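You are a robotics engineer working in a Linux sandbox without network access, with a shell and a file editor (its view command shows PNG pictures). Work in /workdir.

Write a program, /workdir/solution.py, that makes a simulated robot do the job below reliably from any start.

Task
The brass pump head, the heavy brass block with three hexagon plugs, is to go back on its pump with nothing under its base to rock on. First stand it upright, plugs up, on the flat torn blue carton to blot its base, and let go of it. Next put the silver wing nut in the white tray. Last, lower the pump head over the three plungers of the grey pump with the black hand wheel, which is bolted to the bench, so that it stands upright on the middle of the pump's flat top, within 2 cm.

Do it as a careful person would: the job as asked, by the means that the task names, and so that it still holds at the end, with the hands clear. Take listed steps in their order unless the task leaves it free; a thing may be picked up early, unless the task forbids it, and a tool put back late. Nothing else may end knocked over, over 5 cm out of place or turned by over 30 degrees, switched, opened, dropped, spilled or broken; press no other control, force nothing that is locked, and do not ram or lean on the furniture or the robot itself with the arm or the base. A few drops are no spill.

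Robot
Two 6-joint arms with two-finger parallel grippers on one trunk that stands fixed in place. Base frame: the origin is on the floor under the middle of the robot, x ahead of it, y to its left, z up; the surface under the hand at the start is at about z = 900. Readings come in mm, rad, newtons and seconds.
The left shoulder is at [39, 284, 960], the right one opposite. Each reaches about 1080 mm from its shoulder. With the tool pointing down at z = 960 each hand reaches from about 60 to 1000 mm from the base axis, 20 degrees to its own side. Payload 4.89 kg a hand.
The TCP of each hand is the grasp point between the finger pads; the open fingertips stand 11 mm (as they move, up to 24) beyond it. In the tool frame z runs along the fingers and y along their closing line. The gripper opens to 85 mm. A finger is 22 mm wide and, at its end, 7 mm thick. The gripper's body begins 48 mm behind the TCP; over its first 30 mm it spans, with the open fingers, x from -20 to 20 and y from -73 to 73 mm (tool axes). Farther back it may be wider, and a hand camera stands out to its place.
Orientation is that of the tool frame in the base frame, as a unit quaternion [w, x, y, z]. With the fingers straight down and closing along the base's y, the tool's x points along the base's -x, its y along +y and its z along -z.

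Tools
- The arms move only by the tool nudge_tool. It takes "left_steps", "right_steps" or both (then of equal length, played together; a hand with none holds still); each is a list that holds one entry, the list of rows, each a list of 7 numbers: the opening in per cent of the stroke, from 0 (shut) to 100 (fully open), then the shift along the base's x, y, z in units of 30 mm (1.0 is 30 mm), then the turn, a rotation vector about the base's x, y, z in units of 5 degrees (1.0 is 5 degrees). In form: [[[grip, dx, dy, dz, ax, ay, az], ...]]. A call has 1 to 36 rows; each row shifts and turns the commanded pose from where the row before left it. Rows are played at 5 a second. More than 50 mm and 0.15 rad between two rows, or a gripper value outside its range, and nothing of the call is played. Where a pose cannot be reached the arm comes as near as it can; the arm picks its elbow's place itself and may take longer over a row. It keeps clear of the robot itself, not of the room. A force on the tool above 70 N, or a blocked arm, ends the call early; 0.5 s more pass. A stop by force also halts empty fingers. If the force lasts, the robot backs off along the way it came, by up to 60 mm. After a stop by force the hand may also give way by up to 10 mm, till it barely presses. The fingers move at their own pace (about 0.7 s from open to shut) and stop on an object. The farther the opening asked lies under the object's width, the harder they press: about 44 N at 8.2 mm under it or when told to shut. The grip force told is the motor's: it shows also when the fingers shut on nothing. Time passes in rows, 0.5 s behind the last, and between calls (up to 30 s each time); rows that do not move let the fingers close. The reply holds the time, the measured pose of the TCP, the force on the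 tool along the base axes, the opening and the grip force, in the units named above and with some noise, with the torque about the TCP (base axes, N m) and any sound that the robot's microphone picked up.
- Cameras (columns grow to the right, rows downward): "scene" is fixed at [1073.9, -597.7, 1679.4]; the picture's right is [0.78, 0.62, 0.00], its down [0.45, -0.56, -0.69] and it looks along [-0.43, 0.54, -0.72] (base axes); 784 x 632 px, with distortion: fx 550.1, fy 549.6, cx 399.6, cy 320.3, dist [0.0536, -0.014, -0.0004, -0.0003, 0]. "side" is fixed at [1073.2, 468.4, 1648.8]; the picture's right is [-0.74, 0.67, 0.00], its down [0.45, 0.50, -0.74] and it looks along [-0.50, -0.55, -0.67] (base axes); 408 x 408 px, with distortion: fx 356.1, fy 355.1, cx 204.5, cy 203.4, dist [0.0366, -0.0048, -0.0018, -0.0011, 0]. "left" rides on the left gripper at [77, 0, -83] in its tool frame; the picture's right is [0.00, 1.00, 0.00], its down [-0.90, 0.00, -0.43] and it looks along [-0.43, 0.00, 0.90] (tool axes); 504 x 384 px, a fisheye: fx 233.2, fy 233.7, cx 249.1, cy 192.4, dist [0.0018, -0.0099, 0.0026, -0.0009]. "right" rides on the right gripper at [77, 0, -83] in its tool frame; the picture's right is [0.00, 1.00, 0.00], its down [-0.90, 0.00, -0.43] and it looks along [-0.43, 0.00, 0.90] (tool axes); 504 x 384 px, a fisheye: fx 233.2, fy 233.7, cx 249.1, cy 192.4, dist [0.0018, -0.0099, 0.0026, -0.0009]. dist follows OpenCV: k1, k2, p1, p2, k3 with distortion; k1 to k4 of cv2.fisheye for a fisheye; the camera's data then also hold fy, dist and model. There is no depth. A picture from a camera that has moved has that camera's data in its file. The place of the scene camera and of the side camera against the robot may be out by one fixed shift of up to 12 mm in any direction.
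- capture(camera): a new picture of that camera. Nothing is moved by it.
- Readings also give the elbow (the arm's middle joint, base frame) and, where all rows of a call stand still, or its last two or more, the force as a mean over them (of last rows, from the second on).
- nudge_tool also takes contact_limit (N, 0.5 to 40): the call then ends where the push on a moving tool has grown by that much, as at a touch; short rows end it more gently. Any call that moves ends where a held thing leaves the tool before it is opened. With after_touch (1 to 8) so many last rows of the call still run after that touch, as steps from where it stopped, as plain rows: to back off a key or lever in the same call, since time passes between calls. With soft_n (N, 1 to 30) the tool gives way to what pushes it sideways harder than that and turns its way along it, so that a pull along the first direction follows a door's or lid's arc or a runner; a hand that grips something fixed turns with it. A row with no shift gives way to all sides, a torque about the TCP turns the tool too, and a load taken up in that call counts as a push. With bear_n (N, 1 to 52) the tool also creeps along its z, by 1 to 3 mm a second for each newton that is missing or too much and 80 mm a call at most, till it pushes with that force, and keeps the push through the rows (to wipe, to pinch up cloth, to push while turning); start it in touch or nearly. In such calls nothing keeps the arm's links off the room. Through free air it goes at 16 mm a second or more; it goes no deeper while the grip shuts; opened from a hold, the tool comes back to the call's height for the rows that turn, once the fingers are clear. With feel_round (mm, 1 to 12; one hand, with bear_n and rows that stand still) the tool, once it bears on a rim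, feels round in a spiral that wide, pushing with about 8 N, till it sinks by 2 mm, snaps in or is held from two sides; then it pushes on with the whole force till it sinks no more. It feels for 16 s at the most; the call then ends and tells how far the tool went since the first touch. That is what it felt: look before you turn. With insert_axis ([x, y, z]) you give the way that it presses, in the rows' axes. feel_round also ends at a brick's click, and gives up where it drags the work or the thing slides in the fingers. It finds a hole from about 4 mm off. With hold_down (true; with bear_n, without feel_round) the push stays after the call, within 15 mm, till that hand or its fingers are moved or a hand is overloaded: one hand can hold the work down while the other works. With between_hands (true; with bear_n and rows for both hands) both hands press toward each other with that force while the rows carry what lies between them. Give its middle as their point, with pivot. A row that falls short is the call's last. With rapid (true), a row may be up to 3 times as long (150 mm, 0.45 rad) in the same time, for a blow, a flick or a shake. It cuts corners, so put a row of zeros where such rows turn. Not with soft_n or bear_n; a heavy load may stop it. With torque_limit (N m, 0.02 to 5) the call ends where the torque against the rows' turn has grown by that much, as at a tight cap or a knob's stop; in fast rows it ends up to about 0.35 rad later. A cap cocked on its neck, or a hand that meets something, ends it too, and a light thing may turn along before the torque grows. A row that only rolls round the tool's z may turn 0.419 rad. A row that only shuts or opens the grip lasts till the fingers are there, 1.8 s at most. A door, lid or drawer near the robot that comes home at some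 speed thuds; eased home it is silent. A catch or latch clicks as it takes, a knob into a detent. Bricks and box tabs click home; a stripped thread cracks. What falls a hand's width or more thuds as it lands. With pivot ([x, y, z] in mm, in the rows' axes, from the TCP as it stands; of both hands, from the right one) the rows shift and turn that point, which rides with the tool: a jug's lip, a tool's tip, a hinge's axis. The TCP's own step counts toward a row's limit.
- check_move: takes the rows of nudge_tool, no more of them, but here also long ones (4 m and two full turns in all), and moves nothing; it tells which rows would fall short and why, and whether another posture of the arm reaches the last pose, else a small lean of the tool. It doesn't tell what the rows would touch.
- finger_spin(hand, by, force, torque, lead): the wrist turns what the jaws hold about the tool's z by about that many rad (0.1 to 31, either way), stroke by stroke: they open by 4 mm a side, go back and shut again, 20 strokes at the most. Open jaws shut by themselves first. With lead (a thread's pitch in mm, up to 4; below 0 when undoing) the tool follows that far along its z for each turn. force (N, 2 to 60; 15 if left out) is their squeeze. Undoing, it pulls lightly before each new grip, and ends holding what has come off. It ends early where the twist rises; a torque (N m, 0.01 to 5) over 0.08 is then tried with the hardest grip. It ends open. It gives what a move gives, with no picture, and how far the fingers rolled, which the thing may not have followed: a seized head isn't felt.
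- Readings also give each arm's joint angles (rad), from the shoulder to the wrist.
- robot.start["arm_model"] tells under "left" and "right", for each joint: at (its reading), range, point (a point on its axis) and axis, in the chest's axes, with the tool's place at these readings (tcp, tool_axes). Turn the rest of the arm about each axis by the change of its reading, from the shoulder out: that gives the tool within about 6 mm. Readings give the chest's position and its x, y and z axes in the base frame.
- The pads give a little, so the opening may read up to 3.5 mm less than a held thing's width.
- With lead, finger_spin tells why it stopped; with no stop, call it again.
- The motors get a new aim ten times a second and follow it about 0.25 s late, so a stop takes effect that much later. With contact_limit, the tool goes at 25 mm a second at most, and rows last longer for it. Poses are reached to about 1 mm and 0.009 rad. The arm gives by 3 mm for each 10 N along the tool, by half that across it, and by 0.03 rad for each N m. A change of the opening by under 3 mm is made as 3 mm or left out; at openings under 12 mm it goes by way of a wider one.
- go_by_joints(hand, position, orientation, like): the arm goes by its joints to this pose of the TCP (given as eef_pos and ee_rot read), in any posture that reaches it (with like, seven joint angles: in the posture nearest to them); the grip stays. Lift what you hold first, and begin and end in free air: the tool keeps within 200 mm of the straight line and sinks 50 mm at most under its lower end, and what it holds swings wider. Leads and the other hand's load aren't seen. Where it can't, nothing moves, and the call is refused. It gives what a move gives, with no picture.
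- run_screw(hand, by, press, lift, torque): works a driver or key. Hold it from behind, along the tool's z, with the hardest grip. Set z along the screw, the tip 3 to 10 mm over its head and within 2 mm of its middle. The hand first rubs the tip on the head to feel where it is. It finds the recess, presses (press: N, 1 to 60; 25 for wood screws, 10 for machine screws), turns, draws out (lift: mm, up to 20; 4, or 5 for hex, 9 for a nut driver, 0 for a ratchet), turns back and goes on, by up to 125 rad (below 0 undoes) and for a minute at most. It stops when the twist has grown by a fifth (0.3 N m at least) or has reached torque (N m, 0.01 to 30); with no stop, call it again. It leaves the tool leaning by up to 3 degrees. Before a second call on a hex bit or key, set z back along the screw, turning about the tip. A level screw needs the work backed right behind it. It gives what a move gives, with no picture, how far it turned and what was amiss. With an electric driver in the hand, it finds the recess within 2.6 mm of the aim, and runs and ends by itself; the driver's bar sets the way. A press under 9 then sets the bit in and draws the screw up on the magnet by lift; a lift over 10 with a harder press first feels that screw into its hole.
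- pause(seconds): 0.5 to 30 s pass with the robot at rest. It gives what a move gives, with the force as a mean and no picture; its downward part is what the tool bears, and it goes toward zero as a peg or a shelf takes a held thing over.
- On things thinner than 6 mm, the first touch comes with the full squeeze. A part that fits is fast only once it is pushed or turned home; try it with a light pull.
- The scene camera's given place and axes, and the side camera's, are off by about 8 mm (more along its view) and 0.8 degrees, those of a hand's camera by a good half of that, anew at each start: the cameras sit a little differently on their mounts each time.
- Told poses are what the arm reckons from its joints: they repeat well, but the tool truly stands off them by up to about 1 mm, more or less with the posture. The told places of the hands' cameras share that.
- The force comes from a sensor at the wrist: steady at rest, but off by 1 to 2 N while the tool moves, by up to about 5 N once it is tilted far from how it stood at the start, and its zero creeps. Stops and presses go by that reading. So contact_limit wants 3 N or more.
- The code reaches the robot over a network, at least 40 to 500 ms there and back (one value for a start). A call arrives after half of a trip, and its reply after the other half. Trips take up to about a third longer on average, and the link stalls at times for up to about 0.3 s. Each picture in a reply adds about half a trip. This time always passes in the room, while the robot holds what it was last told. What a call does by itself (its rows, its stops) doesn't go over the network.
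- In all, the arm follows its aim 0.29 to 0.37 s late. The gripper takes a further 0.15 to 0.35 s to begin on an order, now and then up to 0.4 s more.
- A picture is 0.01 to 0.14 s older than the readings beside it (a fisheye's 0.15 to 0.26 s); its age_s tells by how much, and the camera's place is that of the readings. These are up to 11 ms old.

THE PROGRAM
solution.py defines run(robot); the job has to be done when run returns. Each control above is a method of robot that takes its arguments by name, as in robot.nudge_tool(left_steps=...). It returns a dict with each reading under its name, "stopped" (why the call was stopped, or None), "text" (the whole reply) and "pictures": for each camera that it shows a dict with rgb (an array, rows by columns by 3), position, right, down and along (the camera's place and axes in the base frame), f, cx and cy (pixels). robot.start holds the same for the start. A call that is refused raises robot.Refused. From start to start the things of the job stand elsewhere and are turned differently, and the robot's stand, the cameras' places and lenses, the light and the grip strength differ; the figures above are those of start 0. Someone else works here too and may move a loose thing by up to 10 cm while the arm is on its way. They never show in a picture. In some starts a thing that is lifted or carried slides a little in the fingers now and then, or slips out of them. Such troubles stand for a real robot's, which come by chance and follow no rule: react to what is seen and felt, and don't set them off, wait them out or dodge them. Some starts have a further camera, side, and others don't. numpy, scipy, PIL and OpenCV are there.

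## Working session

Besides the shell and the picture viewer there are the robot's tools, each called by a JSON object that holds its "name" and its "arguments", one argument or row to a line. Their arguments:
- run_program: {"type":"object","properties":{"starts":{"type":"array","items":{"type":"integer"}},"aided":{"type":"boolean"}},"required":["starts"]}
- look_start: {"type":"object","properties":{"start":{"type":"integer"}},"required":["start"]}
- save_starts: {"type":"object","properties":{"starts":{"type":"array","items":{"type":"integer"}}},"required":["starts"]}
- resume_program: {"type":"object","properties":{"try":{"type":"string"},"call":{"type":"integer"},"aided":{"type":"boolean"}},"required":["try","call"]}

Start 0 reads:
time: 0.0
left_eef_pos: [415.2, 229.3, 1259.6]
left_ee_rot: [0.0, 0.0, 1.0, 0.0]
left_contact_force: [0.0, 0.0, 0.0]
left_moment: [0.0, 0.0, 0.0]
left_width: 85.3
left_finger_force: 0.0
left_joint angles: [0.154, -0.216, 0.0, 1.457, 1.243, 1.571, 0.154]
left_elbow: [-31.1, 427.0, 1374.8]
right_eef_pos: [496.0, -261.0, 1194.9]
right_ee_rot: [-0.001, 0.0, 1.0, 0.0]
right_contact_force: [0.0, 0.0, 0.0]
right_moment: [0.0, 0.0, 0.0]
right_width: 85.3
right_finger_force: 0.0
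right_joint angles: [0.056, -0.103, 0.0, 1.534, 1.431, 1.571, 0.058]
right_elbow: [15.9, -415.1, 1383.1]
chest position: [-0.1, 0.1, 960.0]
chest axes: [[1.0, -0.0002, 0.0], [0.0002, 1.0, 0.0], [0.0, 0.0, 1.0]]
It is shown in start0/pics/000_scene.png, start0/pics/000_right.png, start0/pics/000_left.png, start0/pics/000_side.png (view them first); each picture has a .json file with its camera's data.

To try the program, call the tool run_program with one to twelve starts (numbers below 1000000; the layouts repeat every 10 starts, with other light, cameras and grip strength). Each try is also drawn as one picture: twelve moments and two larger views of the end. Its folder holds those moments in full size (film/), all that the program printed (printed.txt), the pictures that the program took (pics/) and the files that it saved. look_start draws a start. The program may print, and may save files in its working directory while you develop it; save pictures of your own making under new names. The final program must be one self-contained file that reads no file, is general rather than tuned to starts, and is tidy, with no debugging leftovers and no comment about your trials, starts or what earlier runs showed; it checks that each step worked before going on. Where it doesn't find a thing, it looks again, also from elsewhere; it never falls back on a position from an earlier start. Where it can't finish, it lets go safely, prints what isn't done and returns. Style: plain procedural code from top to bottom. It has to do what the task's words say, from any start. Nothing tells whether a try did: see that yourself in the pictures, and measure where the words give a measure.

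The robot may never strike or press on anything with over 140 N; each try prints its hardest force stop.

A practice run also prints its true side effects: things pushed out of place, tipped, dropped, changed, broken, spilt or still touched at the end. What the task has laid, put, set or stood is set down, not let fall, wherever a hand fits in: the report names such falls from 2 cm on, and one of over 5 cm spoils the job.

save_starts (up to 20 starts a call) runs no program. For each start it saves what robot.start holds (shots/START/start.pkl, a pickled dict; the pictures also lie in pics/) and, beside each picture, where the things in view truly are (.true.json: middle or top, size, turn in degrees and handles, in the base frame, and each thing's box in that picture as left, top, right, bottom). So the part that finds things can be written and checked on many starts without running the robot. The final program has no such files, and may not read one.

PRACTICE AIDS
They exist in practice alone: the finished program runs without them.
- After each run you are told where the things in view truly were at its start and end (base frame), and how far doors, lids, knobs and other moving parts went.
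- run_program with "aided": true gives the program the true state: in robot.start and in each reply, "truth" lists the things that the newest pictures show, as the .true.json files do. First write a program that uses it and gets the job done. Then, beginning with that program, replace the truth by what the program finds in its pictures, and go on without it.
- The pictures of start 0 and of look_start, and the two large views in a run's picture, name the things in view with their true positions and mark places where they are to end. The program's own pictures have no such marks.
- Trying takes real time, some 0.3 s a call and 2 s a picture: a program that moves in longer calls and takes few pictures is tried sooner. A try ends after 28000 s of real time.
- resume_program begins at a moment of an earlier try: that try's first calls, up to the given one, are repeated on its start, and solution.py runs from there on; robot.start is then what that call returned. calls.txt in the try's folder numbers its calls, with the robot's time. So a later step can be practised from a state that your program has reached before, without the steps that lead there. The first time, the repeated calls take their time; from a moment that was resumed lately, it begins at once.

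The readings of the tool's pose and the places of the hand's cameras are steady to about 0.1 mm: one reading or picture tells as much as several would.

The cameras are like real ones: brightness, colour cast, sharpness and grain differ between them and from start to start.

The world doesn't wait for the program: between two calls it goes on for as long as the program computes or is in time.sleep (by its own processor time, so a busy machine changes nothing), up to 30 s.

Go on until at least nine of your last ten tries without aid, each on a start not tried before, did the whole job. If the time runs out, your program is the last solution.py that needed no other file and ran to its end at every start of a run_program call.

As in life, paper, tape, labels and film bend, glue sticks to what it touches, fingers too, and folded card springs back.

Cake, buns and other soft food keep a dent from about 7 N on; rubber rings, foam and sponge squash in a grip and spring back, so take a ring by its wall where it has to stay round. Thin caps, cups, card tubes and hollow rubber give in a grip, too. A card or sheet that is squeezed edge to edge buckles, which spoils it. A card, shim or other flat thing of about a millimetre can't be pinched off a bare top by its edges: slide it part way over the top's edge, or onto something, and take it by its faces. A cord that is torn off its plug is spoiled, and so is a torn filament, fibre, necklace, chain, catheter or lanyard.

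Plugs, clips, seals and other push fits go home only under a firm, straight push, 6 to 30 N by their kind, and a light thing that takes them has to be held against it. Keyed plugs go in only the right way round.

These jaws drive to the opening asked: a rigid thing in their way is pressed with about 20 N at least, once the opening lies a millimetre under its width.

```bash
cd /workdir; ls -laR . | head -50; cat start0/pics/*.json; nproc; free -g; python3 -V; pip list 2>/dev/null
```

```text
.:
total 16
drwxr-xr-x  4 agent agent 4096 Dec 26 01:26 .
drwxr-xr-x 22 root  root  4096 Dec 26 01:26 ..
drwxr-xr-x  2 agent agent 4096 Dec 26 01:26 pics
drwxr-xr-x  3 agent agent 4096 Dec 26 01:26 start0

./pics:
total 8
drwxr-xr-x 2 agent agent 4096 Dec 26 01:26 .
drwxr-xr-x 4 agent agent 4096 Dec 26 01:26 ..

./start0:
total 12
drwxr-xr-x 3 agent agent 4096 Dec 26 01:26 .
drwxr-xr-x 4 agent agent 4096 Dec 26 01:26 ..
drwxr-xr-x 2 agent agent 4096 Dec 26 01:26 pics

./start0/pics:
total 1572
drwxr-xr-x 2 agent agent   4096 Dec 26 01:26 .
drwxr-xr-x 3 agent agent   4096 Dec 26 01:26 ..
-rw-r--r-- 1 agent agent    271 Jan  1  1970 000_left.json
-rw-r--r-- 1 agent agent 276110 Jan  1  1970 000_left.png
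-rw-r--r-- 1 agent agent    267 Jan  1  1970 000_right.json
-rw-r--r-- 1 agent agent 309881 Jan  1  1970 000_right.png
-rw-r--r-- 1 agent agent    276 Jan  1  1970 000_scene.json
-rw-r--r-- 1 agent agent 739199 Jan  1  1970 000_scene.png
-rw-r--r-- 1 agent agent    276 Jan  1  1970 000_side.json
-rw-r--r-- 1 agent agent 253468 Jan  1  1970 000_side.png
{"position": [338.5, 229.3, 1344.0], "right": [-0.001, 1.0, -0.0006], "down": [0.9023, 0.0012, 0.4311], "along": [0.4311, -0.0001, -0.9023], "f": 233.2, "cx": 249.1, "cy": 192.4, "fy": 233.7, "dist": [0.0018, -0.0099, 0.0026, -0.0009], "model": "fisheye", "age_s": 0.233}{"position": [418.6, -260.0, 1278.3], "right": [-0.0011, 1.0, 0.0007], "down": [0.9029, 0.0007, 0.43], "along": [0.43, 0.0011, -0.9029], "f": 233.2, "cx": 249.1, "cy": 192.4, "fy": 233.7, "dist": [0.0018, -0.0099, 0.0026, -0.0009], "model": "fisheye", "age_s": 0.228}{"position": [1073.9, -597.7, 1679.4], "right": [0.7828, 0.6223, 0.0], "down": [0.4485, -0.5642, -0.6932], "along": [-0.4314, 0.5426, -0.7208], "f": 550.1, "cx": 399.6, "cy": 320.3, "fy": 549.6, "dist": [0.0536, -0.014, -0.0004, -0.0003, 0], "model": "radial", "age_s": 0.048}{"position": [1073.2, 468.4, 1648.8], "right": [-0.7416, 0.6709, 0.0], "down": [0.4487, 0.496, -0.7434], "along": [-0.4988, -0.5513, -0.6688], "f": 356.1, "cx": 204.5, "cy": 203.4, "fy": 355.1, "dist": [0.0366, -0.0048, -0.0018, -0.0011, 0], "model": "radial", "age_s": 0.029}2
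               total        used        free      shared  buff/cache   available
Mem:               3           0           3           0           0           3
Swap:              0           0           0
Python 3.13.15
```

View /workdir/start0/pics/000_scene.png

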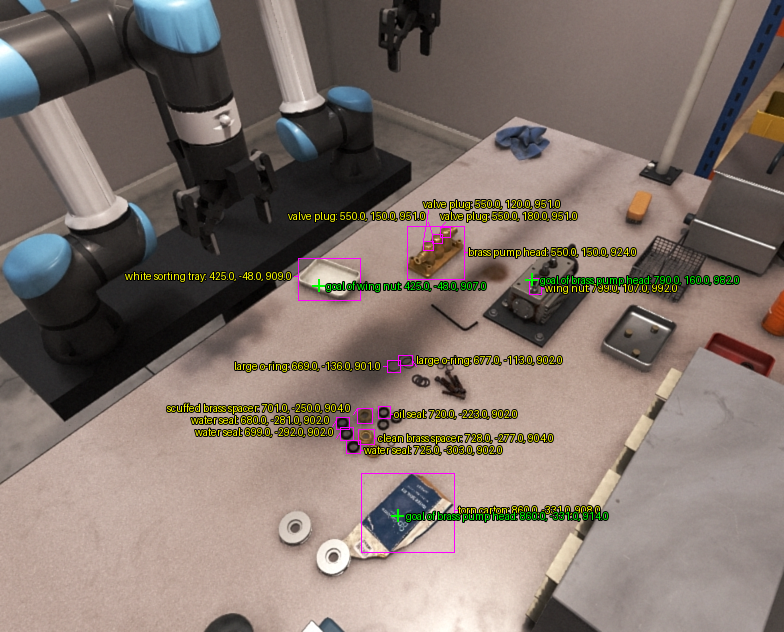

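View /workdir/start0/pics/000_right.png

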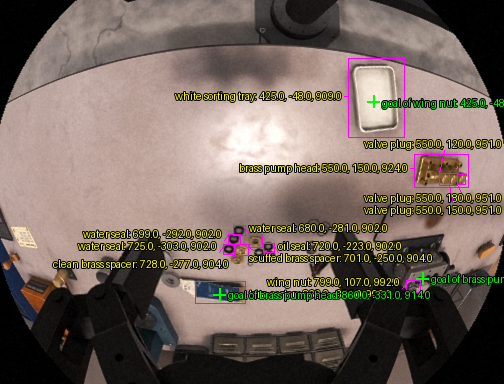

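View /workdir/start0/pics/000_left.png

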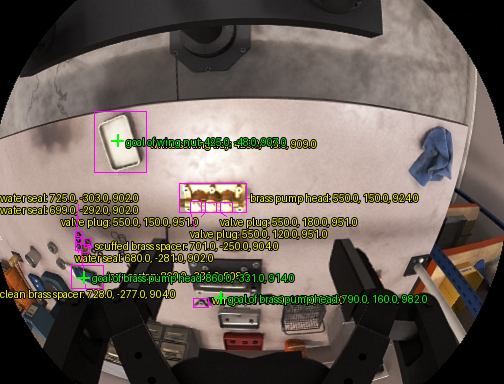

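View /workdir/start0/pics/000_side.png

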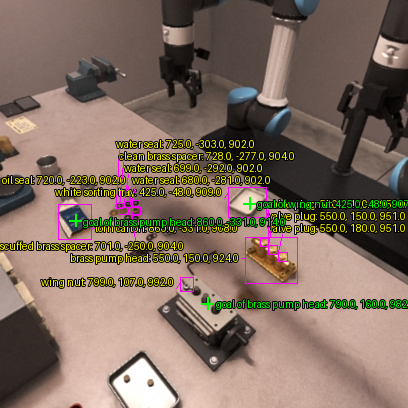

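{"name": "save_starts", "arguments": {
  "starts": [0,1,2,3,4,5,6,7,8,9,10,11,12,13,14,15,16,17,18,19]
}}

```text
shots/0: start.pkl, pics/000_scene.true.json, pics/000_right.true.json, pics/000_left.true.json, pics/000_side.true.json
shots/1: start.pkl, pics/000_scene.true.json, pics/000_right.true.json, pics/000_left.true.json, pics/000_side.true.json
shots/2: start.pkl, pics/000_scene.true.json, pics/000_right.true.json, pics/000_left.true.json, pics/000_side.true.json
shots/3: start.pkl, pics/000_scene.true.json, pics/000_right.true.json, pics/000_left.true.json, pics/000_side.true.json
shots/4: start.pkl, pics/000_scene.true.json, pics/000_right.true.json, pics/000_left.true.json, pics/000_side.true.json
shots/5: start.pkl, pics/000_scene.true.json, pics/000_right.true.json, pics/000_left.true.json, pics/000_side.true.json
shots/6: start.pkl, pics/000_scene.true.json, pics/000_right.true.json, pics/000_left.true.json, pics/000_side.true.json
shots/7: start.pkl, pics/000_scene.true.json, pics/000_right.true.json, pics/000_left.true.json, pics/000_side.true.json
shots/8: start.pkl, pics/000_scene.true.json, pics/000_right.true.json, pics/000_left.true.json, pics/000_side.true.json
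shots/9: start.pkl, pics/000_scene.true.json, pics/000_right.true.json, pics/000_left.true.json, pics/000_side.true.json
shots/10: start.pkl, pics/000_scene.true.json, pics/000_right.true.json, pics/000_left.true.json, pics/000_side.true.json
shots/11: start.pkl, pics/000_scene.true.json, pics/000_right.true.json, pics/000_left.true.json, pics/000_side.true.json
shots/12: start.pkl, pics/000_scene.true.json, pics/000_right.true.json, pics/000_left.true.json, pics/000_side.true.json
shots/13: start.pkl, pics/000_scene.true.json, pics/000_right.true.json, pics/000_left.true.json, pics/000_side.true.json
shots/14: start.pkl, pics/000_scene.true.json, pics/000_right.true.json, pics/000_left.true.json, pics/000_side.true.json
shots/15: start.pkl, pics/000_scene.true.json, pics/000_right.true.json, pics/000_left.true.json, pics/000_side.true.json
shots/16: start.pkl, pics/000_scene.true.json, pics/000_right.true.json, pics/000_left.true.json, pics/000_side.true.json
shots/17: start.pkl, pics/000_scene.true.json, pics/000_right.true.json, pics/000_left.true.json, pics/000_side.true.json
shots/18: start.pkl, pics/000_scene.true.json, pics/000_right.true.json, pics/000_left.true.json, pics/000_side.true.json
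shots/19: start.pkl, pics/000_scene.true.json, pics/000_right.true.json, pics/000_left.true.json, pics/000_side.true.json
```

```bash
cd /workdir; ls -R shots | head -40; python3 -c "
import numpy,scipy,cv2,PIL;print(numpy.__version__,scipy.__version__,cv2.__version__,PIL.__version__)"; python3 -c "import sklearn"; python3 -c "import torch"; python3 -c "import matplotlib"; which gcc g++ cc
```

```text
shots:
0
1
10
11
12
13
14
15
16
17
18
19
2
3
4
5
6
7
8
9

shots/0:
pics
start.pkl

shots/0/pics:
000_left.json
000_left.png
000_left.true.json
000_right.json
000_right.png
000_right.true.json
000_scene.json
000_scene.png
000_scene.true.json
000_side.json
000_side.png
000_side.true.json

2.3.5 1.16.1 4.12.0 12.3.0Traceback (most recent call last):
  File "<string>", line 1, in <module>
    import sklearn
ModuleNotFoundError: No module named 'sklearn'
Traceback (most recent call last):
  File "<string>", line 1, in <module>
    import torch
ModuleNotFoundError: No module named 'torch'
Traceback (most recent call last):
  File "<string>", line 1, in <module>
    import matplotlib
ModuleNotFoundError: No module named 'matplotlib'
which: no gcc in (/usr/local/sbin:/usr/local/bin:/usr/sbin:/usr/bin:/sbin:/bin)
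which: no g++ in (/usr/local/sbin:/usr/local/bin:/usr/sbin:/usr/bin:/sbin:/bin)
which: no cc in (/usr/local/sbin:/usr/local/bin:/usr/sbin:/usr/bin:/sbin:/bin)
```

```bash
cd /workdir; cat shots/0/pics/000_scene.true.json; echo; python3 -c "
import pickle
s=pickle.load(open('shots/0/start.pkl','rb'))
for k,v in s.items():
    if k=='pictures':
        for c,p in v.items(): print(c,{a:(b if a!='rgb' else b.shape) for a,b in p.items()})
    else: print(k,repr(v))
"
```

```text
{"time_s": 0.0, "things": [{"name": "brass pump head", "centre": [550.0, 150.0, 924.0], "size": [132.0, 58.0, 48.0], "yaw": -90.0, "tilt": 0, "foot_top_z": [900.0, 948.0], "box": [407, 226, 464, 279]}, {"name": "torn carton", "centre": [860.0, -331.0, 908.0], "size": [78.0, 116.0, 15.0], "yaw": -4.0, "tilt": 1, "foot_top_z": [900.0, 915.0], "box": [361, 473, 454, 552]}, {"name": "wing nut", "centre": [799.0, 107.0, 992.0], "size": [38.0, 12.0, 19.0], "yaw": -90.0, "tilt": 0, "foot_top_z": [982.0, 1001.0], "box": [529, 278, 541, 294]}, {"name": "white sorting tray", "centre": [425.0, -48.0, 909.0], "size": [110.0, 80.0, 18.0], "yaw": -169.0, "tilt": 0, "foot_top_z": [900.0, 918.0], "box": [298, 258, 360, 300]}, {"name": "pump deck", "top": [790.0, 160.0, 982.0], "size": [132.0, 60.0], "yaw": -90.0}, {"name": "valve plug", "centre": [550.0, 180.0, 951.0], "size": [22.0, 19.0, 13.0], "yaw": -90.0, "tilt": 0, "foot_top_z": [944.0, 957.0], "box": [440, 227, 450, 237]}, {"name": "valve plug", "centre": [550.0, 150.0, 951.0], "size": [22.0, 19.0, 13.0], "yaw": -90.0, "tilt": 0, "foot_top_z": [944.0, 957.0], "box": [432, 234, 442, 243]}, {"name": "water seal", "centre": [680.0, -281.0, 902.0], "size": [21.0, 21.0, 5.0], "yaw": 10.0, "tilt": 180, "foot_top_z": [900.0, 905.0], "box": [336, 417, 349, 429]}, {"name":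 "valve plug", "centre": [550.0, 120.0, 951.0], "size": [22.0, 19.0, 13.0], "yaw": -90.0, "tilt": 0, "foot_top_z": [944.0, 957.0], "box": [423, 241, 433, 250]}, {"name": "scuffed brass spacer", "centre": [701.0, -250.0, 904.0], "size": [26.0, 26.0, 8.0], "yaw": -70.0, "tilt": 180, "foot_top_z": [900.0, 908.0], "box": [357, 408, 372, 423]}, {"name": "water seal", "centre": [699.0, -292.0, 902.0], "size": [21.0, 21.0, 5.0], "yaw": -50.0, "tilt": 180, "foot_top_z": [900.0, 905.0], "box": [340, 427, 353, 440]}, {"name": "large o-ring", "centre": [669.0, -136.0, 901.0], "size": [25.0, 25.0, 2.0], "yaw": 20.0, "tilt": 0, "foot_top_z": [900.0, 902.0], "box": [387, 360, 400, 372]}, {"name": "oil seal", "centre": [720.0, -223.0, 902.0], "size": [20.0, 20.0, 5.0], "yaw": -90.0, "tilt": 180, "foot_top_z": [900.0, 905.0], "box": [378, 406, 390, 418]}, {"name": "clean brass spacer", "centre": [728.0, -277.0, 904.0], "size": [26.0, 26.0, 8.0], "yaw": -12.0, "tilt": 0, "foot_top_z": [900.0, 908.0], "box": [358, 429, 374, 444]}, {"name": "water seal", "centre": [725.0, -303.0, 902.0], "size": [21.0, 21.0, 5.0], "yaw": -90.0, "tilt": 0, "foot_top_z": [900.0, 905.0], "box": [346, 440, 360, 453]}, {"name": "large o-ring", "centre": [677.0, -113.0, 902.0], "size": [25.0, 25.0, 2.0], "yaw": -70.0, "tilt": 6, "foot_top_z": [899.0, 905.0], "box": [398, 355, 412, 365]}]}
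stopped None
text 'time: 0.0\nleft_eef_pos: [415.2, 229.3, 1259.6]\nleft_ee_rot: [0.0, 0.0, 1.0, 0.0]\nleft_contact_force: [0.0, 0.0, 0.0]\nleft_moment: [0.0, 0.0, 0.0]\nleft_width: 85.3\nleft_finger_force: 0.0\nleft_joint angles: [0.154, -0.216, 0.0, 1.457, 1.243, 1.571, 0.154]\nleft_elbow: [-31.1, 427.0, 1374.8]\nright_eef_pos: [496.0, -261.0, 1194.9]\nright_ee_rot: [-0.001, 0.0, 1.0, 0.0]\nright_contact_force: [0.0, 0.0, 0.0]\nright_moment: [0.0, 0.0, 0.0]\nright_width: 85.3\nright_finger_force: 0.0\nright_joint angles: [0.056, -0.103, 0.0, 1.534, 1.431, 1.571, 0.058]\nright_elbow: [15.9, -415.1, 1383.1]\nchest position: [-0.1, 0.1, 960.0]\nchest axes: [[1.0, -0.0002, 0.0], [0.0002, 1.0, 0.0], [0.0, 0.0, 1.0]]'
time 0.0
left_eef_pos [415.2, 229.3, 1259.6]
left_ee_rot [0.0, 0.0, 1.0, 0.0]
left_contact_force [0.0, 0.0, 0.0]
left_moment [0.0, 0.0, 0.0]
left_width 85.3
left_finger_force 0.0
left_joint angles [0.154, -0.216, 0.0, 1.457, 1.243, 1.571, 0.154]
left_elbow [-31.1, 427.0, 1374.8]
right_eef_pos [496.0, -261.0, 1194.9]
right_ee_rot [-0.001, 0.0, 1.0, 0.0]
right_contact_force [0.0, 0.0, 0.0]
right_moment [0.0, 0.0, 0.0]
right_width 85.3
right_finger_force 0.0
right_joint angles [0.056, -0.103, 0.0, 1.534, 1.431, 1.571, 0.058]
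right_elbow [15.9, -415.1, 1383.1]
chest position [-0.1, 0.1, 960.0]
chest axes [[1.0, -0.0002, 0.0], [0.0002, 1.0, 0.0], [0.0, 0.0, 1.0]]
scene {'position': array([1073.9, -597.7, 1679.4]), 'right': array([0.7828, 0.6223, 0.    ]), 'down': array([ 0.4485, -0.5642, -0.6932]), 'along': array([-0.4314,  0.5426, -0.7208]), 'f': 550.1, 'cx': 399.6, 'cy': 320.3, 'fy': 549.6, 'dist': array([ 0.0536, -0.014 , -0.0004, -0.0003,  0.    ]), 'model': 'radial', 'age_s': 0.048, 'rgb': (632, 784, 3)}
right {'position': array([ 418.6, -260. , 1278.3]), 'right': array([-1.1e-03,  1.0e+00,  7.0e-04]), 'down': array([9.029e-01, 7.000e-04, 4.300e-01]), 'along': array([ 0.43  ,  0.0011, -0.9029]), 'f': 233.2, 'cx': 249.1, 'cy': 192.4, 'fy': 233.7, 'dist': array([ 0.0018, -0.0099,  0.0026, -0.0009]), 'model': 'fisheye', 'age_s': 0.228, 'rgb': (384, 504, 3)}
left {'position': array([ 338.5,  229.3, 1344. ]), 'right': array([-1.e-03,  1.e+00, -6.e-04]), 'down': array([0.9023, 0.0012, 0.4311]), 'along': array([ 4.311e-01, -1.000e-04, -9.023e-01]), 'f': 233.2, 'cx': 249.1, 'cy': 192.4, 'fy': 233.7, 'dist': array([ 0.0018, -0.0099,  0.0026, -0.0009]), 'model': 'fisheye', 'age_s': 0.233, 'rgb': (384, 504, 3)}
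side {'position': array([1073.2,  468.4, 1648.8]), 'right': array([-0.7416,  0.6709,  0.    ]), 'down': array([ 0.4487,  0.496 , -0.7434]), 'along': array([-0.4988, -0.5513, -0.6688]), 'f': 356.1, 'cx': 204.5, 'cy': 203.4, 'fy': 355.1, 'dist': array([ 0.0366, -0.0048, -0.0018, -0.0011,  0.    ]), 'model': 'radial', 'age_s': 0.029, 'rgb': (408, 408, 3)}
arm_model {'left': {'at': [0.15324, -0.21572, 0.0, 1.4577, 1.24233, 1.57045, 0.15289], 'range': [[-2.96706, 2.96706], [-1.65806, 1.95477], [0.0, 0.0], [0.03491, 2.86234], [-1.15192, 4.76475], [-2.96706, 2.96706], [-3.05433, 3.05433]], 'point': [[60.0, 420.0, 0.0], [38.9, 283.6, 0.0], [38.9, 283.6, 0.0], [-31.0, 427.0, 415.2], [335.7, 370.3, 541.7], [316.3, 244.8, 541.7], [415.1, 229.5, 441.7]], 'axis': [[0.0, 0.0, -1.0], [0.1527, 0.9883, 0.0], [0.0, 0.0, 0.0], [0.1527, 0.9883, 0.0], [-0.1527, -0.9883, 0.0], [0.9883, -0.1527, 0.0002], [-0.0001, 0.0005, 1.0]], 'slides': [False, False, False, False, False, False, False], 'tcp': [415.2, 229.4, 299.7], 'tool_axes': [[-1.0, 0.0004, -0.0001], [0.0004, 1.0, -0.0005], [0.0001, -0.0005, -1.0]]}, 'right': {'at': [0.05637, -0.1028, 0.0, 1.53467, 1.43065, 1.57027, 0.0569], 'range': [[-2.96706, 2.96706], [-1.65806, 1.95477], [0.0, 0.0], [0.03491, 2.86234], [-1.15192, 4.76475], [-2.96706, 2.96706], [-3.05433, 3.05433]], 'point': [[60.0, -420.0, 0.0], [52.2, -282.2, 0.0], [52.2, -282.2, 0.0], [16.1, -415.5, 422.8], [403.7, -393.6, 477.0], [396.5, -266.8, 477.0], [496.2, -261.1, 376.9]], 'axis': [[0.0, 0.0, 1.0], [-0.0564, 0.9984, 0.0], [0.0, 0.0, 0.0], [-0.0564, 0.9984, 0.0], [0.0564, -0.9984, 0.0], [-0.9984, -0.0564, 0.0013], [-0.0013, 0.0005, -1.0]], 'slides': [False, False, False, False, False, False, False], 'tcp': [496.0, -261.0, 234.9], 'tool_axes': [[-1.0, 0.0004, 0.0013], [0.0004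, 1.0, 0.0005], [-0.0013, 0.0005, -1.0]]}}
```

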